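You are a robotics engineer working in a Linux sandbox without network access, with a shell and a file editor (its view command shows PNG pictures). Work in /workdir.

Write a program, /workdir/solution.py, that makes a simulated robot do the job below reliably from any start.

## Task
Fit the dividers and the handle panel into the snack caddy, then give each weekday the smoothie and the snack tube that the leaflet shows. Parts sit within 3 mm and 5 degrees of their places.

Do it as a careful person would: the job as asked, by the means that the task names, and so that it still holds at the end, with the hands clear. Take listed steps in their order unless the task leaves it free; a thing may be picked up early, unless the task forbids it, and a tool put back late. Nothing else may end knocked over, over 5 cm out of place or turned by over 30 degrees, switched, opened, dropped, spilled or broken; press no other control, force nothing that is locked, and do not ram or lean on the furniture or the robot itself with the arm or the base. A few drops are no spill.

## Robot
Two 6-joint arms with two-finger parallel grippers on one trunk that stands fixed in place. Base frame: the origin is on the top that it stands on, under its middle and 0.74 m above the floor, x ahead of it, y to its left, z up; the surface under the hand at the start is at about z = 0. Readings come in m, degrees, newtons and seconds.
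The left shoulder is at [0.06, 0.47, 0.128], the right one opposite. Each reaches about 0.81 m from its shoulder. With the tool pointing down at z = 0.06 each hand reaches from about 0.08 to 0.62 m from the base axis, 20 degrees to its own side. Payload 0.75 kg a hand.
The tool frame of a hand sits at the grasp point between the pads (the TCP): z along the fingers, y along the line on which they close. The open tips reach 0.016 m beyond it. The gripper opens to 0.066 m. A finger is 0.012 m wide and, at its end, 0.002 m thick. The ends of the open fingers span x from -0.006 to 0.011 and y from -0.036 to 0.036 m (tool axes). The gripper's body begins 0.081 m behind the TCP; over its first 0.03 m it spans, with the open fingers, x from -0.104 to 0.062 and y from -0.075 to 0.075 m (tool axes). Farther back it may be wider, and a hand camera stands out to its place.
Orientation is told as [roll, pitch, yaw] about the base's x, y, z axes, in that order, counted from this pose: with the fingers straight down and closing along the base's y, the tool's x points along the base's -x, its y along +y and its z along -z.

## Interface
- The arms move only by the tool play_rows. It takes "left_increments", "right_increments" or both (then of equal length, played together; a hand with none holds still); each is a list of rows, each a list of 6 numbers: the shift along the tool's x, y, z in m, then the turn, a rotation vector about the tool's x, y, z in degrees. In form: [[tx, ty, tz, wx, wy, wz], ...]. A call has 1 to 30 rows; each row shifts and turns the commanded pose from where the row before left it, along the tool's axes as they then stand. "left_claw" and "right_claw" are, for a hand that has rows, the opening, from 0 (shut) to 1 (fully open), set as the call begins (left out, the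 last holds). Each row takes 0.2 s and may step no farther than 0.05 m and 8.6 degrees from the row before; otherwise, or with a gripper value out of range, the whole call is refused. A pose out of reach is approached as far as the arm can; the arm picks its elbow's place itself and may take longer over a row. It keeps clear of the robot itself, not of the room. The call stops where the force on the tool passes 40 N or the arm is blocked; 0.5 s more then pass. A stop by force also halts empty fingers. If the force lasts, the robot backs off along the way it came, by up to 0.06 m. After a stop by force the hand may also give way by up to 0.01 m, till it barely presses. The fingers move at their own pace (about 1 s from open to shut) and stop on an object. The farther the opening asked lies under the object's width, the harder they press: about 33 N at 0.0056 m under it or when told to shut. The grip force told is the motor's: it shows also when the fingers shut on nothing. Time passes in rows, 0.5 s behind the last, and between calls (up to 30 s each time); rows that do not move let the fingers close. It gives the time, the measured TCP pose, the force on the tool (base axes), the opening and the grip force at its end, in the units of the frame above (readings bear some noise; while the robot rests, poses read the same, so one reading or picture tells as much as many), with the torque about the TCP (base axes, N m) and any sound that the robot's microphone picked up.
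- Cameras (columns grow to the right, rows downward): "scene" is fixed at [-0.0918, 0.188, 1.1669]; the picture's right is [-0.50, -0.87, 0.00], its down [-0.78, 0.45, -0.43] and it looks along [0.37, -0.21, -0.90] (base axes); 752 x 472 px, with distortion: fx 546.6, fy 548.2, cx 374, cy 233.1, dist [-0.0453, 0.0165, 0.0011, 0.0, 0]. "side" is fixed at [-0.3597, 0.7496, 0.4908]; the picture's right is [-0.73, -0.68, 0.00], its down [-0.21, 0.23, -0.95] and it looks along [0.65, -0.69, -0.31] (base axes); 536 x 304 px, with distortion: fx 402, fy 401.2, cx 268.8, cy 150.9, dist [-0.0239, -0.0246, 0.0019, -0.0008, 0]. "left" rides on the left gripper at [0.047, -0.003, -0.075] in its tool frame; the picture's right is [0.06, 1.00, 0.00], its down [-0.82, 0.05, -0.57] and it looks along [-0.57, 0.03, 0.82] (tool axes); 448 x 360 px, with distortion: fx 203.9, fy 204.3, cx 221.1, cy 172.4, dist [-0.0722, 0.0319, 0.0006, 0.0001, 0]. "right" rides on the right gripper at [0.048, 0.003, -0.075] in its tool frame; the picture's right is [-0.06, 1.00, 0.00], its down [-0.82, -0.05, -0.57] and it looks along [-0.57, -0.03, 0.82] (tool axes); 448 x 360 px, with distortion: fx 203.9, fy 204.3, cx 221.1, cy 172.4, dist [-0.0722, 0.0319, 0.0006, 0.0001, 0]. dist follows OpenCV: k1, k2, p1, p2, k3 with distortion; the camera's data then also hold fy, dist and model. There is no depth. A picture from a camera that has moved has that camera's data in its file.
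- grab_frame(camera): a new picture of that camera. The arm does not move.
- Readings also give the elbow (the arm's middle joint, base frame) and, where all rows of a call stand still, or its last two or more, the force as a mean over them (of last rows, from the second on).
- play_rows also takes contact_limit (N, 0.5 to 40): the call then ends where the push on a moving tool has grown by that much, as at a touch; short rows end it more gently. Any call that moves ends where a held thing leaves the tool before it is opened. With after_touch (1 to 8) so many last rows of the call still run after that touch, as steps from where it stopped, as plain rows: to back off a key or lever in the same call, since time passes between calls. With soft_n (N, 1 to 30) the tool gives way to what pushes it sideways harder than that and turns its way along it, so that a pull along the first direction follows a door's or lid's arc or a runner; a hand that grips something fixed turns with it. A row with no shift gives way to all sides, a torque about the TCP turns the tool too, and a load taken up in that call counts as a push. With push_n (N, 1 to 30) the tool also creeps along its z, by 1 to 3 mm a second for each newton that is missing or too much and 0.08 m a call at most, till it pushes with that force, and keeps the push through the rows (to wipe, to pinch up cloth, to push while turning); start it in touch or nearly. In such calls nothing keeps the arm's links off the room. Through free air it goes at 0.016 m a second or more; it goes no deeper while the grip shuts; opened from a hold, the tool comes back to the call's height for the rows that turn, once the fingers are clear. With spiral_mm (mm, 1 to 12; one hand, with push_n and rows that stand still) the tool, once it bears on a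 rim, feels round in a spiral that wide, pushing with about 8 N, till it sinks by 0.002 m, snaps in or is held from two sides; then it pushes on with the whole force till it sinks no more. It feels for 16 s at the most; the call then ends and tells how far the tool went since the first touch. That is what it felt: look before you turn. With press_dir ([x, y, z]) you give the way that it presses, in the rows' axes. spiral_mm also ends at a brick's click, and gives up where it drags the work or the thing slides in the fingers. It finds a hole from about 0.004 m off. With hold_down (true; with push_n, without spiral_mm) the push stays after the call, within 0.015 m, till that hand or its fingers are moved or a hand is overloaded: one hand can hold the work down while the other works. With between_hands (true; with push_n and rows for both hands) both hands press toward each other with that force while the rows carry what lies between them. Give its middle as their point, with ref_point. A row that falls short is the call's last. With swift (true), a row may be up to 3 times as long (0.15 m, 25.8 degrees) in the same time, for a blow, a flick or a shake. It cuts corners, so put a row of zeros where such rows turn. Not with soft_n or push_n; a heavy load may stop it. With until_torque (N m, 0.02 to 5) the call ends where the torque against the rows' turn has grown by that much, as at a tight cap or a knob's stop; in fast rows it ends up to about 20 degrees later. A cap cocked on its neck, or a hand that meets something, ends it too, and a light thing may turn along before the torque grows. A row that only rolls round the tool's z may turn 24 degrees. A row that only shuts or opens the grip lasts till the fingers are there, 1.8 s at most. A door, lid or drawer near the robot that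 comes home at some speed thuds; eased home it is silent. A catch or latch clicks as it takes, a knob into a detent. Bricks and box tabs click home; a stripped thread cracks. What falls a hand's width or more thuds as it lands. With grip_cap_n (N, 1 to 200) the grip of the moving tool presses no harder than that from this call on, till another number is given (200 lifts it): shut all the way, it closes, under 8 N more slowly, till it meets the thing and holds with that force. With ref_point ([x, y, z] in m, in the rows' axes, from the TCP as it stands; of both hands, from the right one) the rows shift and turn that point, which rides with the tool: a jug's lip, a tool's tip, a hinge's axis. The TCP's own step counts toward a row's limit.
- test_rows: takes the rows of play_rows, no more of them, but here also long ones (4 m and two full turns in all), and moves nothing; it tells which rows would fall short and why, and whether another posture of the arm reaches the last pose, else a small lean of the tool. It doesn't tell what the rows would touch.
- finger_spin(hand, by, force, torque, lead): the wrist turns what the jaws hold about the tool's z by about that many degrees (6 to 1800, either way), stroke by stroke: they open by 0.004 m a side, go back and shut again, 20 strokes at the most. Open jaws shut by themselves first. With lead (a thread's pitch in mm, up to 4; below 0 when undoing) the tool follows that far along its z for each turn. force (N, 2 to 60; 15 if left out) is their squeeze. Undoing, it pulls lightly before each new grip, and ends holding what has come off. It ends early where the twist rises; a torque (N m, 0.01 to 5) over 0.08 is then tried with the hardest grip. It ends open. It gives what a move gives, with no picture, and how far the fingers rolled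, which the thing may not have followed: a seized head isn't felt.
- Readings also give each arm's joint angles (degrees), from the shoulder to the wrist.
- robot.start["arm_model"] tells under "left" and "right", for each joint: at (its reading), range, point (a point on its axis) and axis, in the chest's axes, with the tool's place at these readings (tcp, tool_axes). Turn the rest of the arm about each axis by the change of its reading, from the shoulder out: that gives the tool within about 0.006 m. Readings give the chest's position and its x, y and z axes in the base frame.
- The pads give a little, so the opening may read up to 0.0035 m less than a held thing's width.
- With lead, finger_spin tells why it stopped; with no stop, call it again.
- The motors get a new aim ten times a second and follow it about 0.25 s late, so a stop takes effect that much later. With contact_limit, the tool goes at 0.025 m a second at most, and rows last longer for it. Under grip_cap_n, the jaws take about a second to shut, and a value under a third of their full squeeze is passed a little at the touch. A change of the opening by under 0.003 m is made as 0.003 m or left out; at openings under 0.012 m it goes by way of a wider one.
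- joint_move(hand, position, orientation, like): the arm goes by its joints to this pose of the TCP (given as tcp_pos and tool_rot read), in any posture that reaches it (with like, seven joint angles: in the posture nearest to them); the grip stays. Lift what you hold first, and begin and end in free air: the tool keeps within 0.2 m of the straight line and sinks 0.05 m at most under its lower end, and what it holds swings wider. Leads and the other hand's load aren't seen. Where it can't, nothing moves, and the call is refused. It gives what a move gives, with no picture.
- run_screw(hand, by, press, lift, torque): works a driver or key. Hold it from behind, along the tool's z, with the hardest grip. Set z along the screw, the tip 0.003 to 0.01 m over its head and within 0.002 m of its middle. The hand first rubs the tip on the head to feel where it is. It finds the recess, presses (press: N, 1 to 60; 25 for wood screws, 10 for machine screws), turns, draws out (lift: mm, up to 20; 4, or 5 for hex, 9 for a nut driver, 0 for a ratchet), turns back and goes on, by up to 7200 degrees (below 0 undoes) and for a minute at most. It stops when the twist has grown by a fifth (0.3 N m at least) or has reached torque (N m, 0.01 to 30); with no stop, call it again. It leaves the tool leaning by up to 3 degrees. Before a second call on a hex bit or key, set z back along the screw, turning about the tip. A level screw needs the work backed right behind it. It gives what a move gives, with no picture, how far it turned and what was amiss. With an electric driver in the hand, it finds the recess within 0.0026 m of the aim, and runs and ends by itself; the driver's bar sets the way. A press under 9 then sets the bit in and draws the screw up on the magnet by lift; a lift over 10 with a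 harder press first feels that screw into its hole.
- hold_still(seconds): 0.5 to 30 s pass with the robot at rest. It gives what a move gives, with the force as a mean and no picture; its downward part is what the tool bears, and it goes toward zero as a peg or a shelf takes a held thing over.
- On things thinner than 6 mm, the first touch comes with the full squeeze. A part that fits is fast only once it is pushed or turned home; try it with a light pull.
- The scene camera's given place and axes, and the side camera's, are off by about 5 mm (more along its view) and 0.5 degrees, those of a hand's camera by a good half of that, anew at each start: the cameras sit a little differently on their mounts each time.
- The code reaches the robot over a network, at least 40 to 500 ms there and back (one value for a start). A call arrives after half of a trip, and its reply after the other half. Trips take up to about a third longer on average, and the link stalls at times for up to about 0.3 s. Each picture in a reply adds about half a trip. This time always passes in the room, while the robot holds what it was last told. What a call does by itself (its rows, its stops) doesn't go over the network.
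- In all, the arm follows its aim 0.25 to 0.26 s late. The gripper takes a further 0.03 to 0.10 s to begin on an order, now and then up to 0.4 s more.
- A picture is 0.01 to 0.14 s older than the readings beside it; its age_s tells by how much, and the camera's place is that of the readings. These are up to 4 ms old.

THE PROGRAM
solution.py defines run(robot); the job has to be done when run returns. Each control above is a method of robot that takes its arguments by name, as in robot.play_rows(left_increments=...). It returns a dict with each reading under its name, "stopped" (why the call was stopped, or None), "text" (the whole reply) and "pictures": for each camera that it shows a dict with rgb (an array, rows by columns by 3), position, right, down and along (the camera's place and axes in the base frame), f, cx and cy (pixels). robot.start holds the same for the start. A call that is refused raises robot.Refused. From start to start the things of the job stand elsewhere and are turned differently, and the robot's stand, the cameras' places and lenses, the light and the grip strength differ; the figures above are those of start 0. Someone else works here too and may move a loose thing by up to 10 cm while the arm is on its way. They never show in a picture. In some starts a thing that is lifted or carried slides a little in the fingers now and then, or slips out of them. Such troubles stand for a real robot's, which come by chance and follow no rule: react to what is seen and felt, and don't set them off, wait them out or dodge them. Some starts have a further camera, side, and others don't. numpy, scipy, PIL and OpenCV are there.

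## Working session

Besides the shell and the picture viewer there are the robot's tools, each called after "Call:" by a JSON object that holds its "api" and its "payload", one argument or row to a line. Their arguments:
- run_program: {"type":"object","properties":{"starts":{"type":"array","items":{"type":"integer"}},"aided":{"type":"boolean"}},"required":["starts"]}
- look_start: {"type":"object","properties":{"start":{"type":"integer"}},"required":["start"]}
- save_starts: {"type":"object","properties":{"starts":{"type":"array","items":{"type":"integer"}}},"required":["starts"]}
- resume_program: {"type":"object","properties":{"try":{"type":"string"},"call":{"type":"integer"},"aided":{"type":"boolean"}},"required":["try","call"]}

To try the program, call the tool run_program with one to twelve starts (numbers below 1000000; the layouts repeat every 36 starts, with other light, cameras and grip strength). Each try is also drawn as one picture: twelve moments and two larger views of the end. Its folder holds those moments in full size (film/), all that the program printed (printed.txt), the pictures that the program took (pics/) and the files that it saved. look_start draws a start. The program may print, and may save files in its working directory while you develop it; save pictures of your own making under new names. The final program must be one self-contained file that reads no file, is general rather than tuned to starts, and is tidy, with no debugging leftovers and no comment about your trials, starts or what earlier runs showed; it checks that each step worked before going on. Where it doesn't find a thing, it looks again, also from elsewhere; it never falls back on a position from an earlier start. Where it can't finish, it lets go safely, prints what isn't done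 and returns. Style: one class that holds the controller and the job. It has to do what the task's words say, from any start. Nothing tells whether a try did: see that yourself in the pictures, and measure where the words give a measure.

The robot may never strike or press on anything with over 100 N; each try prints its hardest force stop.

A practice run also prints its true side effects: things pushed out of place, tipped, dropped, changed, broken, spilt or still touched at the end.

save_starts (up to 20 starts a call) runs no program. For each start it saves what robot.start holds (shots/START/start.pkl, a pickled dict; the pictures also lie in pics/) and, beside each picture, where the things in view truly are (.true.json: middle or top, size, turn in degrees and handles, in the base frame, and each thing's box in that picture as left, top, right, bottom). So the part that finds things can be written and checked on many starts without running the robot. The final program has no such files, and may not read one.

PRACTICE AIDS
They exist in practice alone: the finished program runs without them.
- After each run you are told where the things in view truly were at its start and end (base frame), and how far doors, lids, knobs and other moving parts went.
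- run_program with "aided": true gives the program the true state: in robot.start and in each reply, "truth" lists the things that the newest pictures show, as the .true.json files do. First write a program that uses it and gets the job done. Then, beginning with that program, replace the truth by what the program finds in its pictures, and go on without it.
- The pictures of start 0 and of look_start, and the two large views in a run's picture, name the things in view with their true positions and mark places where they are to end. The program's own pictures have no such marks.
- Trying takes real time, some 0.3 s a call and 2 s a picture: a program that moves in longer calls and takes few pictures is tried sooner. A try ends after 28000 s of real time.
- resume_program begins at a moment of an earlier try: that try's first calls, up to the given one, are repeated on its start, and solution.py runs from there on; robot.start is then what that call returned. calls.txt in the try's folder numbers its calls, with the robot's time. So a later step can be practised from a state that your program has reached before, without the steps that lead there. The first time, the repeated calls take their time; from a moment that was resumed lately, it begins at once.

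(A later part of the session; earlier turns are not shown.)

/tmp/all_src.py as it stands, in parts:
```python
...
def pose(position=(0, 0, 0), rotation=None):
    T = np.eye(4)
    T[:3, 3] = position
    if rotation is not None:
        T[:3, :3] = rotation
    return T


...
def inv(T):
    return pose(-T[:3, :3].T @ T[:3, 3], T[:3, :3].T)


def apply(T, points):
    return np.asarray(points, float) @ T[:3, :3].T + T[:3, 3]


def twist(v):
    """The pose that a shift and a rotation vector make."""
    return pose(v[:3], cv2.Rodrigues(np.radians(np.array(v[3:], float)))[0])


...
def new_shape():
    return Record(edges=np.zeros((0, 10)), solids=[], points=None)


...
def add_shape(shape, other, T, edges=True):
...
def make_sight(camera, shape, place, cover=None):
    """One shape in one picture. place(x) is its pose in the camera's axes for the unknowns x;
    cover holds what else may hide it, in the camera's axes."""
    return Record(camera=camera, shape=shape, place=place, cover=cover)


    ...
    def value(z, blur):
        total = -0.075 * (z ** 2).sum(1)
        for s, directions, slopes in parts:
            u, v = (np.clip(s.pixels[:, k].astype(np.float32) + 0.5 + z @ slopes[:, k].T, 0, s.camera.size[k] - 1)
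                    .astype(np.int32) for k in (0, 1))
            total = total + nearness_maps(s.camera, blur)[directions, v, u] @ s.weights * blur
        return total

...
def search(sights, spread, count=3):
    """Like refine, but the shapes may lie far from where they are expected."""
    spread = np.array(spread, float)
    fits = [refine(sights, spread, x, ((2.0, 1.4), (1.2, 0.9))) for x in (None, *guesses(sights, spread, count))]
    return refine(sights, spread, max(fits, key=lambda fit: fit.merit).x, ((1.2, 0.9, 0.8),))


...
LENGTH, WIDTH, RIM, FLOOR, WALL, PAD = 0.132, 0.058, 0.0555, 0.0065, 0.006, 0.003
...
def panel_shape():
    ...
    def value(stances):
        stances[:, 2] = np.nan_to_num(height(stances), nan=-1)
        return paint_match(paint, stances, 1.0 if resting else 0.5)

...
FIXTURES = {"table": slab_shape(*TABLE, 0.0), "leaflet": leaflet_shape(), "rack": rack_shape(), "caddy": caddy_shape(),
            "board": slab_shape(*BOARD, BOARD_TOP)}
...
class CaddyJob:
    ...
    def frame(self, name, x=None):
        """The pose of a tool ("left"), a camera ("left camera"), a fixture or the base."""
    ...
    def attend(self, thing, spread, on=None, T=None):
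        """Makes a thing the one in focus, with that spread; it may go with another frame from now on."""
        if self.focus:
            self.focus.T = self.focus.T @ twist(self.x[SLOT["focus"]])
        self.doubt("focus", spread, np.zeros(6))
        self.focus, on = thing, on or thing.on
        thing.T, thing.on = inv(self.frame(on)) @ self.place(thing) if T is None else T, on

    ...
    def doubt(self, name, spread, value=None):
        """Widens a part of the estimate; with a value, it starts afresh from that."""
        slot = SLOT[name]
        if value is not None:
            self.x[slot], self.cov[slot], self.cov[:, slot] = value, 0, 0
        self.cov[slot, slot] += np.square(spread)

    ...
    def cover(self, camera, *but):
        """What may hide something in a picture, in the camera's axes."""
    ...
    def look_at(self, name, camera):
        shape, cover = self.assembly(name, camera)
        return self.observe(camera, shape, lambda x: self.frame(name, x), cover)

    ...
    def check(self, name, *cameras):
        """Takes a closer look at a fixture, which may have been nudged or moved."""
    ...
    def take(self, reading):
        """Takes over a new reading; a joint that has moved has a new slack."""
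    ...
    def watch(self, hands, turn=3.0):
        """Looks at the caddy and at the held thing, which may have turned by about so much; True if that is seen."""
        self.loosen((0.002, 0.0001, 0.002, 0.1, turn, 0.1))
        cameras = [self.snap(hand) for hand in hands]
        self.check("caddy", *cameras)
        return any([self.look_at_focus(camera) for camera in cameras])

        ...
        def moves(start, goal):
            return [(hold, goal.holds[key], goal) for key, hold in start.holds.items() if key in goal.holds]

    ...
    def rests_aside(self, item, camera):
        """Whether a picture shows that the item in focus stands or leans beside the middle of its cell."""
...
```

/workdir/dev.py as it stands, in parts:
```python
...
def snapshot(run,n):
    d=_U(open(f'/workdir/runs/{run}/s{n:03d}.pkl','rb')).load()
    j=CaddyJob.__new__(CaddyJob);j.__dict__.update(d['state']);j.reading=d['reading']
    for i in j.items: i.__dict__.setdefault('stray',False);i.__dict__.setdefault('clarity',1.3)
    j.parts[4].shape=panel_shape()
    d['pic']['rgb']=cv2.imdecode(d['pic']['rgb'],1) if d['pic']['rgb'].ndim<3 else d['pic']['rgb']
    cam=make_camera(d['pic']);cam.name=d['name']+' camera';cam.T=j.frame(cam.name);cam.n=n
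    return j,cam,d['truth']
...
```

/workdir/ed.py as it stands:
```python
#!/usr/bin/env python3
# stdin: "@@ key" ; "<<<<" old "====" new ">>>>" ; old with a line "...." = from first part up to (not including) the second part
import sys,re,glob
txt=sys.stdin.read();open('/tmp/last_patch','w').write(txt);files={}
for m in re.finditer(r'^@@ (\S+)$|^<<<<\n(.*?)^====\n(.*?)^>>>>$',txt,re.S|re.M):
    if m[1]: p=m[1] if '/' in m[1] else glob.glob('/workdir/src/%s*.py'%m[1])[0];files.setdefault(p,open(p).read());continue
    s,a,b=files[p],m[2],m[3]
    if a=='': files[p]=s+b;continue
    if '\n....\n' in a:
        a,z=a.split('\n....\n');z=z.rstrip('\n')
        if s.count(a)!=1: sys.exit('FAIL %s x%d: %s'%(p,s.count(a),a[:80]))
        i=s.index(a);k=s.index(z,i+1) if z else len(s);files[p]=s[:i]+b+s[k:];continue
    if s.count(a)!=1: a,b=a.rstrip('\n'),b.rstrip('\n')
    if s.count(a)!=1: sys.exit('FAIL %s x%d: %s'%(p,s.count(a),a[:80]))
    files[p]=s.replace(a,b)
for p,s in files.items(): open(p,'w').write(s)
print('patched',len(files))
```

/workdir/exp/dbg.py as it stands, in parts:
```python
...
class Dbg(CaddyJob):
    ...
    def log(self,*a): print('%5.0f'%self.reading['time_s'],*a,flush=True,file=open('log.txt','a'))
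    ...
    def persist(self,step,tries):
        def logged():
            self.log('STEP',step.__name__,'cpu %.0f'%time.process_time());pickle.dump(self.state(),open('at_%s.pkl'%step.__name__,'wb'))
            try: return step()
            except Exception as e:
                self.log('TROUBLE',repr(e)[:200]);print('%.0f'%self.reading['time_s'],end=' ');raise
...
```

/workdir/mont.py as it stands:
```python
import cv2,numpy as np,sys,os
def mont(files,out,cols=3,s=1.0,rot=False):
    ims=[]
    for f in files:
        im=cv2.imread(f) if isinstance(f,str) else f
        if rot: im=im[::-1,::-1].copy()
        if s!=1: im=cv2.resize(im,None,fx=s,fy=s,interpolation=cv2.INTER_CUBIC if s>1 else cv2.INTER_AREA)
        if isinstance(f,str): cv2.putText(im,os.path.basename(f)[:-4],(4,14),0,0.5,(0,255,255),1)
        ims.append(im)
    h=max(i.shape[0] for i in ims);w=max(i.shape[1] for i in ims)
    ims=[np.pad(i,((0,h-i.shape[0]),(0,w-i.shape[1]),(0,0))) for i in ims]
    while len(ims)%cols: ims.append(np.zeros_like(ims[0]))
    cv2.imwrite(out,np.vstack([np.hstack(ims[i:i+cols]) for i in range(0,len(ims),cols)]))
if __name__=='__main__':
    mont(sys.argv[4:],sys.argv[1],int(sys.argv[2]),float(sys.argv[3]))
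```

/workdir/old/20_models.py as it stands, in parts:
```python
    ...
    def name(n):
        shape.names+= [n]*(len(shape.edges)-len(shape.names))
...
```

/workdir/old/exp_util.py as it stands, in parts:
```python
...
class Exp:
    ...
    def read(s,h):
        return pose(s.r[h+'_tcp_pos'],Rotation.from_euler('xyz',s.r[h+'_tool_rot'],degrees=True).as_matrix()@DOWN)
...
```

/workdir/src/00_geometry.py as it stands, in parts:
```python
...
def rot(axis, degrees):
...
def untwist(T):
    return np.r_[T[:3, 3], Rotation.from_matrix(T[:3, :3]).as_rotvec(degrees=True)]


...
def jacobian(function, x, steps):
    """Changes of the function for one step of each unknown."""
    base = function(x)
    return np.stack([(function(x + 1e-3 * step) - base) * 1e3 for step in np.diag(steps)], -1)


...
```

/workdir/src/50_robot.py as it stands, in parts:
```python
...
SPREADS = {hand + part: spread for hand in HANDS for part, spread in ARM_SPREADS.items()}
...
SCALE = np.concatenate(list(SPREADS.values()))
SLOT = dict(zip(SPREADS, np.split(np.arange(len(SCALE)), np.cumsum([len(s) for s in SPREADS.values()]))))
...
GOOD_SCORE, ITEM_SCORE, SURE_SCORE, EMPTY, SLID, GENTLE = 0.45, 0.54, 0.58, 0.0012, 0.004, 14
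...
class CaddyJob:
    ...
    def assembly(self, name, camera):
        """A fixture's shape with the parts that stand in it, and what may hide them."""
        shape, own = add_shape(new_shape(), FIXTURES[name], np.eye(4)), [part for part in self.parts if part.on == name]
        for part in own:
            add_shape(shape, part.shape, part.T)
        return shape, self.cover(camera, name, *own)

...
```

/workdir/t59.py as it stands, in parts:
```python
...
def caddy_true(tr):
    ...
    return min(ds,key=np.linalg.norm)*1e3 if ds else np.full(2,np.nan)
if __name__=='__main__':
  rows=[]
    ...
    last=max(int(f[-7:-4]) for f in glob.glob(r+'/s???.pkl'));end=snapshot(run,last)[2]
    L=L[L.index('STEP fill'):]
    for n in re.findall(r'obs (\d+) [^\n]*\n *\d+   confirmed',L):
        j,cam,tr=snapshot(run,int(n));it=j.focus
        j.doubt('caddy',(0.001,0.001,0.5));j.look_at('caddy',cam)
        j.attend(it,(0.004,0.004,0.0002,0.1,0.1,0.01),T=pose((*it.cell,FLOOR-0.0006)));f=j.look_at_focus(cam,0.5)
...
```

```bash
cd /workdir && cat > t72.py <<'E'
# does the panel lean?  fit its x shift, y shift and lean beside the caddy's pose
exec(open("t59.py").read().split("if __name__")[0])
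np.set_printoptions(precision=2,suppress=True)
def fit_lean(j,cam):
    j.doubt('caddy',(0.001,0.001,0.5));f0=j.look_at('caddy',cam)
    if not f0: return None
    T=inv(cam.T)@j.frame('caddy');panel=j.parts[4]
    body=add_shape(new_shape(),FIXTURES['caddy'],np.eye(4))
    for p in j.parts[:4]: add_shape(body,p.shape,p.T)
    mid=pose((0,0,0.031))
    s1=make_sight(cam,body,lambda v:T@twist(v[:6]),j.cover(cam,'caddy',*j.parts[:4]))
    s2=make_sight(cam,panel.shape,lambda v:T@twist(v[:6])@mid@twist(np.r_[v[6],v[7],0,v[8],0,0])@inv(mid)@panel.T,j.cover(cam,panel))
    f=search([s1,s2],(0.002,0.002,0.001,0.4,0.4,0.5,0.0007,0.0003,0.8))
    return f0,f,s1,s2
for run in sys.argv[1:]:
    L=open('runs/%s/log.txt'%run).read();L=L[L.index('STEP fill'):]
    ns=sorted({int(n) for n in re.findall(r'rest (\d+)',L)}|{int(n) for n in re.findall(r'obs (\d+) [^\n]*\n *\d+   confirmed',L)})
    R=[]
    for n in ns:
        j,cam,tr=snapshot(run,n);r=fit_lean(j,cam)
        if not r: continue
        f0,f,s1,s2=r
        R.append((f0.score,f.score,*f.x[6:]*(1e3,1e3,1)))
        if len(sys.argv)==2: print(n,cam.name[:5],'%.2f %.2f'%(f0.score,f.score),int(s1.weights.sum()),int(s2.weights.sum()),f.x*(1e3,1e3,1e3,1,1,1,1e3,1e3,1),np.sqrt(np.diag(f.cov))[6:]*(1e3,1e3,1))
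    print(run,np.median(R,0),np.std(R,0),flush=True)
E
time python3 t72.py 036_start949470; python3 t72.py 036_start273463 034_start514113 034_start579126 034_start720178 034_start451430 036_start317776 035_start6085 034_start251272
```

```text
89 right 0.67 0.73 564 206 [ 0.12  0.22  0.58  0.15 -0.06  0.01  0.19 -0.18 -1.07] [0.23 0.1  0.1 ]
90 right 0.70 0.73 525 208 [ 0.    0.39  0.23  0.38 -0.03  0.02  0.32 -0.3  -1.05] [0.17 0.11 0.13]
98 right 0.69 0.71 425 109 [-0.07  0.12  0.29  0.15 -0.04  0.02  0.39 -0.17 -0.67] [0.13 0.13 0.15]
99 right 0.67 0.70 500 180 [-0.05  0.26  0.1   0.25 -0.2   0.05  0.2  -0.2  -0.95] [0.16 0.13 0.16]
109 right 0.74 0.74 375 139 [-0.03  0.06  0.16  0.01 -0.08  0.01  0.48 -0.1  -0.5 ] [0.14 0.14 0.15]
110 right 0.71 0.73 360 127 [ 0.    0.29  0.2   0.28 -0.    0.03  0.58 -0.42 -0.93] [0.18 0.16 0.17]
119 right 0.64 0.69 170 84 [ 0.03  0.18 -0.   -0.2  -0.18 -0.11  1.17 -0.28 -0.22] [0.26 0.19 0.29]
120 right 0.67 0.69 206 83 [ 0.09  0.15 -0.15  0.12 -0.18 -0.02  0.88 -0.33 -0.26] [0.28 0.2  0.27]
129 right 0.66 0.67 163 434 [ 0.22  0.97  0.15  0.86 -0.31  0.12  0.43 -0.48 -0.91] [0.12 0.09 0.16]
130 right 0.63 0.65 309 240 [ 0.07  0.17  0.24  0.06 -0.18  0.04  0.4  -0.37 -0.09] [0.21 0.1  0.19]
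139 right 0.60 0.61 465 168 [-0.11 -0.08  0.4  -0.02  0.02  0.01  0.52 -0.4   0.77] [0.12 0.13 0.13]
140 right 0.54 0.63 479 149 [ 0.14 -0.91  0.38 -0.67  0.14  0.08 -0.1  -0.2   1.25] [0.17 0.14 0.15]
149 right 0.59 0.59 114 207 [-0.02  0.15  0.12 -0.11 -0.06  0.06  0.21 -0.3   0.04] [0.18 0.17 0.26]
150 right 0.65 0.66 139 200 [ 0.11  0.01 -0.   -0.37 -0.19  0.02  0.2  -0.34  0.29] [0.25 0.18 0.28]
158 right 0.67 0.69 256 95 [-0.03  0.16  0.21  0.09  0.1   0.08  1.11 -0.05  0.32] [0.25 0.14 0.22]
159 right 0.65 0.66 330 112 [-0.06  0.02  0.04  0.11  0.05  0.01  0.89 -0.13  0.02] [0.22 0.12 0.23]
173 right 0.58 0.58 167 132 [-0.02 -0.08 -0.08 -0.2   0.02  0.05  0.01 -0.05  0.22] [0.15 0.16 0.3 ]
174 right 0.68 0.68 165 119 [ 0.1   0.07  0.24  0.19 -0.05 -0.09  0.07 -0.28 -0.43] [0.2  0.18 0.26]
203 left  0.61 0.65 409 144 [-0.04 -0.06  0.47  0.12  0.    0.    0.   -1.21  1.25] [0.7  0.26 0.25]
204 left  0.55 0.64 327 136 [ 0.58 -0.59  1.25  0.01 -0.4  -0.21 -1.15 -0.82  0.93] [0.19 0.21 0.18]
036_start949470 [ 0.66  0.67  0.35 -0.29 -0.16] [0.05 0.04 0.49 0.26 0.72]
036_start273463 [ 0.61  0.66 -0.49 -0.44  0.08] [0.04 0.04 0.4  0.26 0.75]
034_start514113 [ 0.66  0.67 -0.01 -0.2   0.05] [0.04 0.04 0.6  0.28 0.38]
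034_start579126 [ 0.67  0.69  0.07  0.1  -0.5 ] [0.04 0.03 0.44 0.29 0.56]
034_start720178 [0.62 0.65 0.53 0.03 0.03] [0.04 0.03 0.53 0.3  0.88]
034_start451430 [ 0.7   0.7   0.43 -0.07  0.06] [0.06 0.05 0.29 0.41 0.55]
036_start317776 [ 0.76  0.78 -0.31 -0.12  0.17] [0.03 0.03 0.24 0.3  0.46]
035_start6085 [ 0.73  0.75 -0.   -0.2  -0.06] [0.05 0.04 0.36 0.28 0.65]
034_start251272 [ 0.66  0.67  0.29 -0.32 -0.05] [0.04 0.04 0.48 0.22 0.54]
real	0m15.942s
user	0m12.586s
sys	0m0.182s
```

```bash
cd /workdir && rm -rf old/src_c12 && cp -r src old/src_c12 && grep -n 'observe(\|assembly(\|MODEL_ERROR' src/*.py exp/*.py | grep -v 'def observe' ; sed -n 1,80p src/00_geometry.py; cat src/80_job.py
```

```text
src/50_robot.py:19:MODEL_ERROR = np.array([0.0002, 0.0002, 0.0003, 0.12, 0.12, 0.08])
src/50_robot.py:180:        wide = 2 * prior + np.diag((2 * MODEL_ERROR) ** 2)
src/50_robot.py:187:        noise = 3 * root @ vague @ root.T + np.diag(MODEL_ERROR ** 2)
src/50_robot.py:198:    def assembly(self, name, camera):
src/50_robot.py:206:        shape, cover = self.assembly(name, camera)
src/50_robot.py:207:        return self.observe(camera, shape, lambda x: self.frame(name, x), cover)
src/50_robot.py:211:        shape, cover = self.assembly(name, camera)
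src/50_robot.py:248:        return self.observe(camera, shape, lambda x: self.place(thing, x), self.cover(camera, thing), needed)
src/50_robot.py:353:        shape, cover = self.assembly(name, camera)
src/60_parts.py:112:    def suits_assembly(self, place, margin):
src/80_job.py:17:            if self.observe(camera, finger_edges(self.opening(hand)), lambda x: self.frame(hand, x), needed=0.7):
exp/_e.py:33:        try: fit=super().observe(camera,shape,where,cover,needed)
exp/dbg.py:33:        try: fit=super().observe(camera,shape,where,cover,needed)
"""Assembles the snack caddy and fills it as its leaflet shows.

Things are found by laying edge models over the pictures. The same fits tell where each hand truly is,
so every grip and every insertion is aimed by sight and checked afterwards.
"""
from contextlib import suppress
from functools import lru_cache
from itertools import chain as chained, islice, product
from types import SimpleNamespace as Record

import cv2
import numpy as np
from scipy.optimize import linear_sum_assignment
from scipy.spatial import ConvexHull, KDTree
from scipy.spatial.transform import Rotation

# ---------------------------------------------------------------- poses (4 x 4; metres and degrees)

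DOWN = np.diag([-1.0, 1.0, -1.0])
LINK_TO_TOOL = np.array([[0.0, 0, 1], [0, 1, 0], [-1, 0, 0]])


def rot(axis, degrees):
    c, s = np.cos(np.radians(degrees)), np.sin(np.radians(degrees))
    if axis == "x":
        return np.array([[1, 0, 0], [0, c, -s], [0, s, c]])
    if axis == "y":
        return np.array([[c, 0, s], [0, 1, 0], [-s, 0, c]])
    return np.array([[c, -s, 0], [s, c, 0], [0, 0, 1]])


def pose(position=(0, 0, 0), rotation=None):
    T = np.eye(4)
    T[:3, 3] = position
    if rotation is not None:
        T[:3, :3] = rotation
    return T


def flat_pose(x, y, yaw, z=0.0):
    return pose((x, y, z), rot("z", yaw))


def tool_pose(position, yaw, lean=0.0):
    """Fingers down, turned by yaw; a positive lean swings the wrist to the hand camera's side."""
    return pose(position, rot("z", yaw) @ rot("y", -lean) @ DOWN)


def raised(T, height):
    return pose((0, 0, height)) @ T


def inv(T):
    return pose(-T[:3, :3].T @ T[:3, 3], T[:3, :3].T)


def apply(T, points):
    return np.asarray(points, float) @ T[:3, :3].T + T[:3, 3]


def twist(v):
    """The pose that a shift and a rotation vector make."""
    return pose(v[:3], cv2.Rodrigues(np.radians(np.array(v[3:], float)))[0])


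def untwist(T):
    return np.r_[T[:3, 3], Rotation.from_matrix(T[:3, :3]).as_rotvec(degrees=True)]


def between(A, B, step, turn):
    """Poses on the straight way from A to B, the last of them B."""
    v = untwist(inv(A) @ B)
    count = int(np.ceil(max(np.linalg.norm(v[:3]) / step, np.linalg.norm(v[3:]) / turn, 1e-9)))
    return [A @ twist(v * (k + 1) / count) for k in range(count)]


def wrap(degrees, period=360.0):
    return (degrees + period / 2) % period - period / 2



    # ------------------------------------------------------------ the job

    def get_ready(self):
        """Learns where the fixtures stand, how the cameras sit and how they see colours."""
        self.find("table", self.snap("scene"))
        for name in ("table", "leaflet", "rack", "caddy"):
            self.seek(name)
        for name in ("scene", *HANDS):
            camera = self.snap(name)
            self.white[camera.name] = table_colour(camera, self.cover(camera)) - np.float32(WOOD[0])
            if name in HANDS:
                self.find_fingers(name, camera)

    def find_fingers(self, hand, first_view):
        for camera in chained([first_view], self.hand_views(hand)):
            if self.observe(camera, finger_edges(self.opening(hand)), lambda x: self.frame(hand, x), needed=0.7):
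                return
        raise RuntimeError(f"the {hand} camera does not see its fingers")

    def read_leaflet(self):
        """Reads from the leaflet's picture from above what belongs into each cell, till two views agree."""
        target = apply(self.frame("leaflet"), plan_points(np.zeros(1), np.zeros(1)))[0]
        ahead, readings = bearing(self.frame("leaflet")[:, 1]), []
        for elevation in (58, 68):
            for camera in self.lookouts("right", target, ahead + np.array([15, 0, 30, -15, 45]), elevation, 0.23):
                kinds = self.look_at("leaflet", camera) and self.read_plan(camera)
                if kinds in readings:
                    self.items = [new_item(kind, cell) for kind, cell in zip(kinds, CELLS)]
                    return
                readings += [kinds] if kinds else []
        raise RuntimeError("the leaflet cannot be read")

    def read_plan(self, camera):
        """Shares the snacks out to the cells as a picture of the leaflet shows; None if that is not clear."""
        spots = np.array(CELLS)[:, None] + np.vstack([ring(0.004, 0, 6), ring(0.008, 0, 12)])[:, :2]
        points = apply(self.frame("leaflet"), plan_points(spots[..., 0], spots[..., 1]))
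        colours = pick(camera.channels, project(camera, points))
        shares = colour_shares(colours, self.white[camera.name]).mean(1)[:, STOCK]
        cells, chosen = linear_sum_assignment(np.log(shares + 0.001), maximize=True)
        kinds = [list(KINDS)[index] for index in STOCK[chosen]]
        mixed = all(("smoothie" in back) != ("smoothie" in front) for back, front in zip(kinds[:5], kinds[5:]))
        return kinds if mixed and np.sort(shares[cells, chosen])[1] > 0.2 else None

    def find_snacks(self):
        if not any(self.survey(camera) for camera in self.views()):
            raise RuntimeError("no snack is to be seen")
        self.seek("board")
        self.look_around()

    def find_front(self):
        """Turns the caddy's axes so that the grey weekday strip is on their front."""
        for hand in ("right", "left"):
            for camera in self.caddy_views(hand, 45):
                self.doubt("caddy", (0.003, 0.003, 1))
                self.check("caddy", camera)
                side = np.sign(apply(inv(self.frame("caddy")), camera.T[:3, 3])[1])
                greyer = self.strip_contrast(camera, side)
                if greyer is not None and abs(greyer - 0.22) > 0.1:
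                    if (greyer > 0.22) == (side > 0):
                        self.x[SLOT["caddy"][2]] += 180
                    self.home = self.x[SLOT["caddy"]]
                    return
            self.park(hand)
        raise RuntimeError("the caddy's weekday strip is not to be seen")

    def strip_contrast(self, camera, side):
        """How much greyer a long wall is at the strip's height than above and below; None if too little of it shows."""
        points = apply(self.frame("caddy"), [[(x, side * (WIDTH + 0.002), z) for x in np.linspace(-0.115, 0.115, 47)]
                                             for z in (0.01, np.mean(STRIP), 0.048)])
        pixels = project(camera, points)
        covered = hidden(self.cover(camera, "caddy"), np.zeros(3), apply(inv(camera.T), points.reshape(-1, 3)))
        shown = (in_picture(camera, pixels) & ~covered.reshape(3, -1)).all(0)
        below, strip, above = pick(camera.channels, pixels)[:, shown, 1:].sum(2)
        tall = np.linalg.norm(pixels[0] - pixels[2], axis=1)[shown]
        return np.median((below + above) / 2 - strip) if shown.sum() > 15 and np.median(tall) > 8 else None

    def return_caddy(self):
        self.bring_caddy(lambda place, margin: np.linalg.norm(place[:2] - self.home[:2]) < (0.025 if margin else 0.035)
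                         and abs(place[2] - self.home[2]) < (12 if margin else 20))

    def free_hands(self):
        """Feels whether each hand still has its load as it was taken; an empty one opens."""
        for hand in HANDS:
            thing = self.held(hand)
            if thing and self.grip(hand, 0, thing.taken.force) < 0.4 * thing.taken.width:
                self.lose(thing)
            elif thing and self.opening(hand) < thing.taken.width - 0.8 * SLID:
                thing.taken.width = self.opening(hand)
                if thing.size is SMOOTHIE:
                    self.stand_by_cap(thing, hand)
            if not self.held(hand):
                self.grip(hand, max(self.opening(hand) + 0.008, 0.02))

    def recover(self):
        """Takes the hands out of the way and looks again."""
        self.free_hands()
        if all(part.on not in ("base", None) for part in self.parts):
            self.seek("caddy")
        if any(part.on == "rack" for part in self.parts):
            self.seek("rack")

    def persist(self, step, tries):
        for attempt in range(tries):
            try:
                if attempt:
                    self.recover()
                return step()
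            except self.troubles as trouble:
                if attempt == tries - 1:
                    raise
                print(f"Looking again, as {trouble}.")

    def run(self):
        steps = ((self.get_ready, 2), (self.read_leaflet, 2), (self.find_snacks, 2), (self.find_front, 3),
                 (self.assemble, 8), (self.return_caddy, 3), (self.fill, 20))
        try:
            for step, tries in steps:
                self.persist(step, tries)
        except self.troubles as trouble:
            left_out = [thing.name for thing in self.parts + self.items if thing.on != "caddy"]
            print(f"Not done, as {trouble}. Not in the caddy:", ", ".join(left_out + ["all snacks"] * (not self.items)))
        for hand in HANDS:
            with suppress(*self.troubles):
                if self.held(hand):
                    self.put_back(hand)
            with suppress(*self.troubles):
                self.park(hand)


def run(robot):
    CaddyJob(robot).run()
```

```bash
cd /workdir && ./ed.py <<'E'
@@ 50
<<<<
# the one thing in focus lies off its noted pose. "slack" is the part of a joint's error that changes as it moves.
====
# the one thing in focus lies off its noted pose. "slack" is the part of a joint's error that changes as it moves;
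# "play" is how the seated panel has shifted and leans in its grooves.
>>>>
<<<<
               scene=(0.006, 0.006, 0.01, 0.6, 0.6, 0.6), focus=(0.001, 0.001, 0.001, 1, 1, 1))
====
               scene=(0.006, 0.006, 0.01, 0.6, 0.6, 0.6), focus=(0.001, 0.001, 0.001, 1, 1, 1),
               play=(0.0006, 0.0003, 0.7))
>>>>
<<<<
MODEL_ERROR = np.array([0.0002, 0.0002, 0.0003, 0.12, 0.12, 0.08])
====
MODEL_ERROR = np.array([0.0002, 0.0002, 0.0003, 0.12, 0.12, 0.08, 0.0002, 0.0001, 0.1])
>>>>
<<<<
    def loosen(self, spread):
====
    def fade(self, name, keep):
        """A part of the estimate that changes by chance keeps only that share of its value."""
        slot = SLOT[name]
        self.x[slot] *= keep
        self.cov[slot] *= keep[:, None]
        self.cov[:, slot] *= keep
        self.doubt(name, SPREADS[name] * np.sqrt(1 - keep ** 2))

    def loosen(self, spread):
>>>>
<<<<
    def observe(self, camera, shape, where, cover=None, needed=GOOD_SCORE):
....
        news = root @ vague
====
    def observe(self, camera, shape, where, cover=None, needed=GOOD_SCORE, panel=None):
        """Fits a shape, which the estimate x puts at where(x), to a picture, and with it a panel that has play in it.
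        A good and credible fit corrects the estimate."""
        def seen(x):
            return inv(self.frame(camera.name, x)) @ where(x)

        def unknowns(x):
            return np.r_[untwist(inv(expected) @ seen(x)), x[SLOT["play"]]][:count]

        def place(z):
            return expected @ twist(root[:6] @ z)

        def panel_place(z):
            return place(z) @ rocked(*self.x[SLOT["play"]] + root[6:] @ z) @ panel.T

        expected, count = seen(self.x), 9 if panel else 6
        H, floor = jacobian(unknowns, self.x, SCALE) / SCALE, np.diag(MODEL_ERROR[:count] ** 2)
        prior = H @ self.cov @ H.T
        wide = 2 * prior + 4 * floor
        shrink = np.minimum(1, np.repeat([0.018, 5.0], (3, count - 3)) / np.sqrt(np.diag(wide)))
        root = np.linalg.cholesky(wide * np.outer(shrink, shrink))
        sights = [make_sight(camera, shape, place, cover)]
        sights += [make_sight(camera, panel.shape, panel_place, self.cover(camera, panel))] if panel else []
        fit = search(sights, np.ones(count))
        if fit.score < needed or fit.support < 12:
            return None
        vague = np.linalg.inv(np.linalg.inv(fit.cov) - 0.999 * np.eye(count))
        noise = 3 * root @ vague @ root.T + floor
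>>>>
<<<<
    def assembly(self, name, camera):
....
    def find(self, name, camera):
====
    def assembly(self, name, camera, but=None):
        """A fixture's shape with the parts that stand in it, and what may hide them."""
        own = [part for part in self.parts if part.on == name and part is not but]
        shape = add_shape(new_shape(), FIXTURES[name], np.eye(4))
        for part in own:
            add_shape(shape, part.shape, part.T)
        return shape, self.cover(camera, name, *own)

    def look_at(self, name, camera):
        panel = self.parts[4] if self.parts[4].on == name == "caddy" else None
        if panel:
            self.fade("play", np.full(3, KEEP))
        shape, cover = self.assembly(name, camera, panel)
        return self.observe(camera, shape, lambda x: self.frame(name, x), cover, panel=panel)

>>>>
<<<<
            keep, slot = np.exp(-abs(q - arm.q) / [10, 10, 10, 3, 3, 3]), SLOT[hand + " slack"]
....
            arm.lead_cov += 
====
            self.fade(hand + " slack", np.exp(-abs(q - arm.q) / [10, 10, 10, 3, 3, 3]))
>>>>
<<<<
SEATED = 
====
KEEP = 0.9
SEATED = 
>>>>
@@ 20
<<<<
@lru_cache(None)
def slab_shape(
====
def rocked(x, y, lean):
    """A small shift of the seated panel, with a lean about the middle of its grooves."""
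    middle = (FLOOR + RIM) / 2
    return pose((x, y, middle), rot("x", lean)) @ pose((0, 0, -middle))


@lru_cache(None)
def slab_shape(
>>>>
E
sed -n 180,225p src/50_robot.py; cat t61.py; grep -n "def jacobian" -A8 src/00_geometry.py
```

```text
patched 2
        return shape

    def observe(self, camera, shape, where, cover=None, needed=GOOD_SCORE, panel=None):
        """Fits a shape, which the estimate x puts at where(x), to a picture, and with it a panel that has play in it.
        A good and credible fit corrects the estimate."""
        def seen(x):
            return inv(self.frame(camera.name, x)) @ where(x)

        def unknowns(x):
            return np.r_[untwist(inv(expected) @ seen(x)), x[SLOT["play"]]][:count]

        def place(z):
            return expected @ twist(root[:6] @ z)

        def panel_place(z):
            return place(z) @ rocked(*self.x[SLOT["play"]] + root[6:] @ z) @ panel.T

        expected, count = seen(self.x), 9 if panel else 6
        H, floor = jacobian(unknowns, self.x, SCALE) / SCALE, np.diag(MODEL_ERROR[:count] ** 2)
        prior = H @ self.cov @ H.T
        wide = 2 * prior + 4 * floor
        shrink = np.minimum(1, np.repeat([0.018, 5.0], (3, count - 3)) / np.sqrt(np.diag(wide)))
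        root = np.linalg.cholesky(wide * np.outer(shrink, shrink))
        sights = [make_sight(camera, shape, place, cover)]
        sights += [make_sight(camera, panel.shape, panel_place, self.cover(camera, panel))] if panel else []
        fit = search(sights, np.ones(count))
        if fit.score < needed or fit.support < 12:
            return None
        vague = np.linalg.inv(np.linalg.inv(fit.cov) - 0.999 * np.eye(count))
        noise = 3 * root @ vague @ root.T + floor
        news = root @ vague @ np.linalg.solve(fit.cov, fit.x)
        if news @ np.linalg.solve(prior + noise, news) > 25:
            return None
        gain = self.cov @ H.T @ np.linalg.inv(prior + noise)
        self.x = self.x + gain @ news
        keep = np.eye(len(SCALE)) - gain @ H
        self.cov = keep @ self.cov @ keep.T + gain @ noise @ gain.T
        camera.T = self.frame(camera.name)
        return fit

    def assembly(self, name, camera, but=None):
        """A fixture's shape with the parts that stand in it, and what may hide them."""
        own = [part for part in self.parts if part.on == name and part is not but]
        shape = add_shape(new_shape(), FIXTURES[name], np.eye(4))
        for part in own:
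            add_shape(shape, part.shape, part.T)
# centring: per item, rounds, last foot estimate, rest estimate, truth at rest, truth at end (all in tool axes: x away from the camera)
exec(open("t59.py").read().split("if __name__")[0])
rows=[]
for r in sorted(sum((glob.glob('runs/%s_*'%a) for a in sys.argv[1].split(',')),[])):
    run=r[5:];L=open(r+'/log.txt').read()
    if 'STEP fill' not in L: continue
    last=max(int(f[-7:-4]) for f in glob.glob(r+'/s???.pkl'));end=snapshot(run,last)[2];feet=[]
    for l in L[L.index('STEP fill'):].split('\n'):
        nums=lambda: np.array(re.search(r'\[(.*)\]',l).group(1).split(),float)
        if ' foot ' in l and nums()[2]<14: feet.append(nums())
        if ' rest ' in l:
            n=int(l.split()[2]);j,cam,tr=snapshot(run,n);it=j.focus
            tool=inv(j.frame('caddy'))@j.frame(cam.name.split()[0]);R=rot('z',90-bearing(tool[:,1]))[:2,:2]
            rows.append(dict(run=run,n=n,name=it.name,lean=it.hold.grip.lean,k=len(feet),foot=R@feet[-1][:2],z=feet[-1][2],rest=R@nums(),true=R@off(tr,it),end=R@off(end,it)));feet=[]
np.set_printoptions(precision=1,suppress=True)
for x in rows:
    if len(sys.argv)>2 or max(np.linalg.norm(x[k]) for k in('rest','true','end'))>2: print(x['run'][4:],x['n'],x['name'][:3],x['lean'],'k',x['k'],'foot',x['foot'],x['z'],'rest',x['rest'],'true',x['true'],'end',x['end'])
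np.set_printoptions(precision=2)
for kind in('smoothie','tube'):
    g=lambda k:np.array([x[k] for x in rows if kind in x['name']]);ok=np.linalg.norm(g('rest'),axis=1)<2
    f=lambda v:'%s±%s'%(np.nanmean(v,0),np.nanstd(v,0))
    print(kind,len(ok),'regrips',(~ok).sum(),'rounds',np.bincount(g('k')),'rest-true',f(g('rest')-g('true')),'foot-true',f(g('foot')-g('true')),'end-true',f((g('end')-g('true'))[ok]),'end',f(g('end')[ok]))
94:def jacobian(function, x, steps):
95-    """Changes of the function for one step of each unknown."""
96-    base = function(x)
97-    return np.stack([(function(x + 1e-3 * step) - base) * 1e3 for step in np.diag(steps)], -1)
98-
99-
100-# ---------------------------------------------------------------- arm kinematics
101-# Joints: waist, shoulder, elbow, forearm roll, wrist pitch, tool roll.
102-
```

```bash
cd /workdir && ./ed.py <<'E'
@@ dev.py
<<<<
    j.parts[4].shape=panel_shape()
====
    j.parts[4].shape=panel_shape()
    if len(j.x)<len(SCALE):
        k=len(j.x);c=np.diag(SCALE**2);c[:k,:k]=j.cov;j.cov=c;j.x=np.r_[j.x,np.zeros(len(SCALE)-k)]
    j.x=j.x[:len(SCALE)];j.cov=j.cov[:len(SCALE),:len(SCALE)]
>>>>
E
cat > t73.py <<'E'
# replay of the insertions: error of the item's estimated place in the caddy
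exec(open("t59.py").read().split("if __name__")[0])
np.set_printoptions(precision=2,suppress=True)
exec(os.environ.get('SET',''))
def err(j,tr):
    it=j.focus;C=caddy_true(tr)
    ts=[t for t in tr if t['name']==it.name]
    if C is None or not ts: return np.full(2,np.nan)
    c=apply(inv(j.frame('caddy'))@j.place(it),(0,0,it.size.height/2))
    d=min([(c-apply(inv(C),t['centre']))[:2]*1e3 for t in ts],key=np.linalg.norm)
    return d if np.linalg.norm(d)<20 else np.full(2,np.nan)
rows=[]
for r in sorted(sum((glob.glob('runs/%s*'%a) for a in sys.argv[2].split(',')),[])):
    run=r[5:];L=open(r+'/log.txt').read()
    if 'STEP fill' not in L: continue
    play=None;mine=[]
    for block in L[L.index('STEP fill'):].split(' MOVE ')[1:]:
        if ' rest ' not in block: continue
        block=block[:block.index('\n',block.index(' rest '))];ops={};n=0
        for l in block.split('\n'):
            if ' e324 ' in l: n=int(l.split()[2]);ops.setdefault(n,'c')
            if ' foot ' in l and 'tilt' in l: ops[n]='w'
            if ' rest ' in l: ops[n]='r'
        while ops and next(iter(ops.values()))!='w': ops.pop(next(iter(ops)))
        j=None;sc=[];held=np.full(2,np.nan);finds=0;bad=0
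        for n,op in ops.items():
            k,cam,tr=snapshot(run,n)
            if j is None:
                j=k;first=True
                if play is not None: s=SLOT['play'];j.x[s]=play[0];j.cov[np.ix_(s,s)]=play[1]
                la,fi=j.look_at,j.find
                def look_at(*a):
                    f=la(*a);sc.append(f.score if f else 0);return f
                def find(*a):
                    global finds;finds+=1;return fi(*a)
                j.look_at,j.find=look_at,find
            else: j.take(k.reading)
            cam.T=j.frame(cam.name);j.snap=lambda h:cam;it=j.focus
            try:
                if op=='w': j.watch([it.on],4 if first else 1);first=False
                if op=='c': j.check('caddy',cam);held=err(j,tr)
            except RuntimeError: bad+=1
            if op=='r':
                j.attend(it,(0.003,0.003,0.0002,0.1,0.1,0.01),'caddy',k.focus.T);j.rests_aside(it,cam)
                mine.append((run,n,held,err(j,tr),np.mean(sc),finds,bad))
        if 'play' in SLOT and j: s=SLOT['play'];play=j.x[s],j.cov[np.ix_(s,s)]
    rows+=mine
pickle.dump(rows,open('/tmp/t73_%s.pkl'%sys.argv[1],'wb'))
H,R=np.array([r[2] for r in rows]),np.array([r[3] for r in rows])
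for nm,A in(('held',H),('rest',R)):
    d=np.linalg.norm(A,axis=1);print(sys.argv[1],nm,len(d),'rms',np.sqrt(np.nanmean(A**2,0)),'>1.5:',(d>1.5).sum(),'>2:',(d>2).sum(),'max %.1f'%np.nanmax(d))
print('score %.3f'%np.mean([r[4] for r in rows]),'finds',sum(r[5] for r in rows),'bad',sum(r[6] for r in rows),'cpu %.0f'%time.process_time())
E
(SRC=old/src_c12 python3 t73.py old 036,034_start2,034_start4,034_start5,034_start7 & python3 t73.py new 036,034_start2,034_start4,034_start5,034_start7; wait)
```

```text
old held 138 rms [0.69 0.82] >1.5: 19 >2: 8 max 2.7
old rest 138 rms [0.68 0.85] >1.5: 19 >2: 10 max 2.6
score 0.693 finds 17 bad 0 cpu 483Traceback (most recent call last):
  File "/workdir/./ed.py", line 6, in <module>
    if m[1]: p=m[1] if '/' in m[1] else glob.glob('/workdir/src/%s*.py'%m[1])[0];files.setdefault(p,open(p).read());continue
                                        ~~~~~~~~~~~~~~~~~~~~~~~~~~~~~~~~~~~~~^^^
IndexError: list index out of range
Traceback (most recent call last):
  File "/workdir/t73.py", line 40, in <module>
    if op=='w': j.watch([it.on],4 if first else 1);first=False
                ~~~~~~~^^^^^^^^^^^^^^^^^^^^^^^^^^^
  File "/tmp/all_src.py", line 1891, in watch
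    self.check("caddy", *cameras)
    ~~~~~~~~~~^^^^^^^^^^^^^^^^^^^
  File "/tmp/all_src.py", line 1494, in check
    fits = [self.look_at(name, camera) for camera in cameras]
            ~~~~~~~~~~~~^^^^^^^^^^^^^^
  File "/workdir/t73.py", line 33, in look_at
    f=la(*a);sc.append(f.score if f else 0);return f
  File "/tmp/all_src.py", line 1337, in look_at
    self.fade("play", np.full(3, KEEP))
    ~~~~~~~~~^^^^^^^^^^^^^^^^^^^^^^^^^^
  File "/tmp/all_src.py", line 1207, in fade
    self.x[slot] *= keep
    ~~~~~~^^^^^^
IndexError: index 63 is out of bounds for axis 0 with size 63
```

```bash
cd /workdir && ./ed.py <<'E'
@@ ./dev.py
<<<<
    j.parts[4].shape=panel_shape()
====
    j.parts[4].shape=panel_shape()
    if len(j.x)<len(SCALE):
        k=len(j.x);c=np.diag(SCALE**2);c[:k,:k]=j.cov;j.cov=c;j.x=np.r_[j.x,np.zeros(len(SCALE)-k)]
    j.x=j.x[:len(SCALE)];j.cov=j.cov[:len(SCALE),:len(SCALE)]
>>>>
E
R=036,034_start2,034_start4,034_start5,034_start7
(python3 t73.py k90 $R > /tmp/o1.txt 2>&1 & sleep 3; SET='KEEP=0.98' python3 t73.py k98 $R > /tmp/o2.txt 2>&1; wait); cat /tmp/o1.txt /tmp/o2.txt
```

```text
patched 1
Still running in the background as job /tmp/bash_jobs.1000/6755da6ecf38 (pid 9467).
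```

```bash
cd /workdir && cat /tmp/o1.txt /tmp/o2.txt; cat > t74.py <<'E'
import pickle,sys,numpy as np
np.set_printoptions(precision=1,suppress=True)
D=[pickle.load(open('/tmp/t73_%s.pkl'%a,'rb')) for a in sys.argv[1:]]
for rs in zip(*D):
    if max(np.nan_to_num(np.linalg.norm(r[k])) for r in rs for k in(2,3))>1.7: print(rs[0][0],rs[0][1],*['| %s %s %.2f'%r[2:5] for r in rs])
E
python3 t74.py old k90 k98
```

```text
k90 held 138 rms [0.67 0.77] >1.5: 14 >2: 7 max 2.7
k90 rest 138 rms [0.67 0.87] >1.5: 20 >2: 10 max 3.1
score 0.709 finds 13 bad 3 cpu 553
k98 held 138 rms [0.64 0.79] >1.5: 14 >2: 6 max 2.7
k98 rest 138 rms [0.67 0.88] >1.5: 21 >2: 10 max 3.1
score 0.706 finds 14 bad 5 cpu 557
034_start251272 143 | [0.6 2.3] [-0.2  0.9] 0.64 | [1.3 2.2] [0.5 0.7] 0.65 | [1.3 2.2] [0.5 0.8] 0.65
034_start451430 144 | [-1.5 -0.4] [-1.8 -0.1] 0.71 | [-1.6 -0.1] [-1.5  0.2] 0.71 | [-1.6 -0.2] [-1.5  0.2] 0.71
034_start451430 155 | [-1.5 -1.5] [-1.3 -0.2] 0.68 | [-1.6 -1.2] [-1.4 -2.3] 0.68 | [-0.7 -1.5] [-0.6 -2.4] 0.68
034_start451430 209 | [-1.2 -2.3] [-1.5 -0.7] 0.62 | [-1.2 -2.1] [-1.4 -1.2] 0.45 | [-1.2 -2.1] [-1.5 -0.6] 0.45
034_start463460 157 | [0.6 1.5] [1.7 1.5] 0.73 | [0.5 1.4] [1.6 1.5] 0.77 | [0.5 1.4] [1.6 1.5] 0.76
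034_start579126 88 | [0.4 1.7] [0.1 1.3] 0.65 | [0.5 1.4] [0.4 1.3] 0.72 | [0.5 1.3] [0.4 1.3] 0.72
034_start579126 97 | [0.6 1.4] [0.3 1.8] 0.64 | [0.7 1.4] [0.5 1.9] 0.71 | [0.7 1.4] [0.5 1.9] 0.71
034_start579126 123 | [0.3 1.2] [0.3 2. ] 0.70 | [0.3 1.2] [0.3 2.1] 0.71 | [0.3 1.2] [0.3 2.1] 0.71
034_start579126 181 | [-0.7  2.1] [-0.8  2.4] 0.72 | [-0.7  2.1] [-0.9  2.4] 0.74 | [-0.7  2.1] [-0.9  2.4] 0.74
034_start720178 93 | [0.5 2.2] [-0.5  2.3] 0.62 | [0.6 2.3] [-0.3  2.5] 0.67 | [0.6 2.3] [-0.3  2.6] 0.67
036_start273463 138 | [ 0.6 -1.7] [ 0.9 -0.8] 0.62 | [ 0.4 -1.6] [ 0.5 -1.2] 0.68 | [ 0.4 -1.8] [ 0.5 -1.2] 0.45
036_start908568 137 | [-0.7 -1.6] [0.6 0.3] 0.66 | [ 0.5 -0.2] [0.3 0.2] 0.73 | [ 0.5 -0.3] [0.4 0.2] 0.73
036_start949470 89 | [-0.8  2.1] [-0.5  2. ] 0.70 | [-0.9  2. ] [-0.6  2.2] 0.74 | [-0.9  2. ] [-0.6  2.2] 0.74
036_start949470 98 | [-0.6  1.7] [-0.7  2. ] 0.70 | [-0.5  1.8] [-0.6  2.1] 0.72 | [-0.5  1.8] [-0.6  2.1] 0.72
036_start949470 109 | [-0.8  2.6] [-0.9  2.1] 0.74 | [-0.7  2.6] [-0.8  2.1] 0.75 | [-0.7  2.6] [-0.8  2.1] 0.75
036_start949470 119 | [0.6 1.9] [0.5 2.3] 0.65 | [0.7 1.8] [0.6 2. ] 0.69 | [0.7 1.8] [0.5 2.1] 0.68
036_start949470 129 | [-1.   1.3] [-0.2  2.4] 0.66 | [-1.   1.3] [-0.7  3. ] 0.67 | [-0.9  1.4] [-0.7  3. ] 0.67
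036_start949470 139 | [-0.6  0.4] [-1.1  1.4] 0.61 | [-0.4  0.5] [-0.5  0. ] 0.63 | [-0.5  0.5] [-0.5  0. ] 0.63
036_start949470 149 | [-1.3  0.8] [-1.4  1.5] 0.60 | [-1.2  0.6] [-1.3  1.1] 0.61 | [-1.2  0.6] [-1.3  1.1] 0.61
036_start949470 158 | [-0.7  1.1] [-0.3  1.9] 0.65 | [-0.7  1. ] [-0.4  1.5] 0.66 | [-0.8  0.8] [-0.4  1.5] 0.67
```

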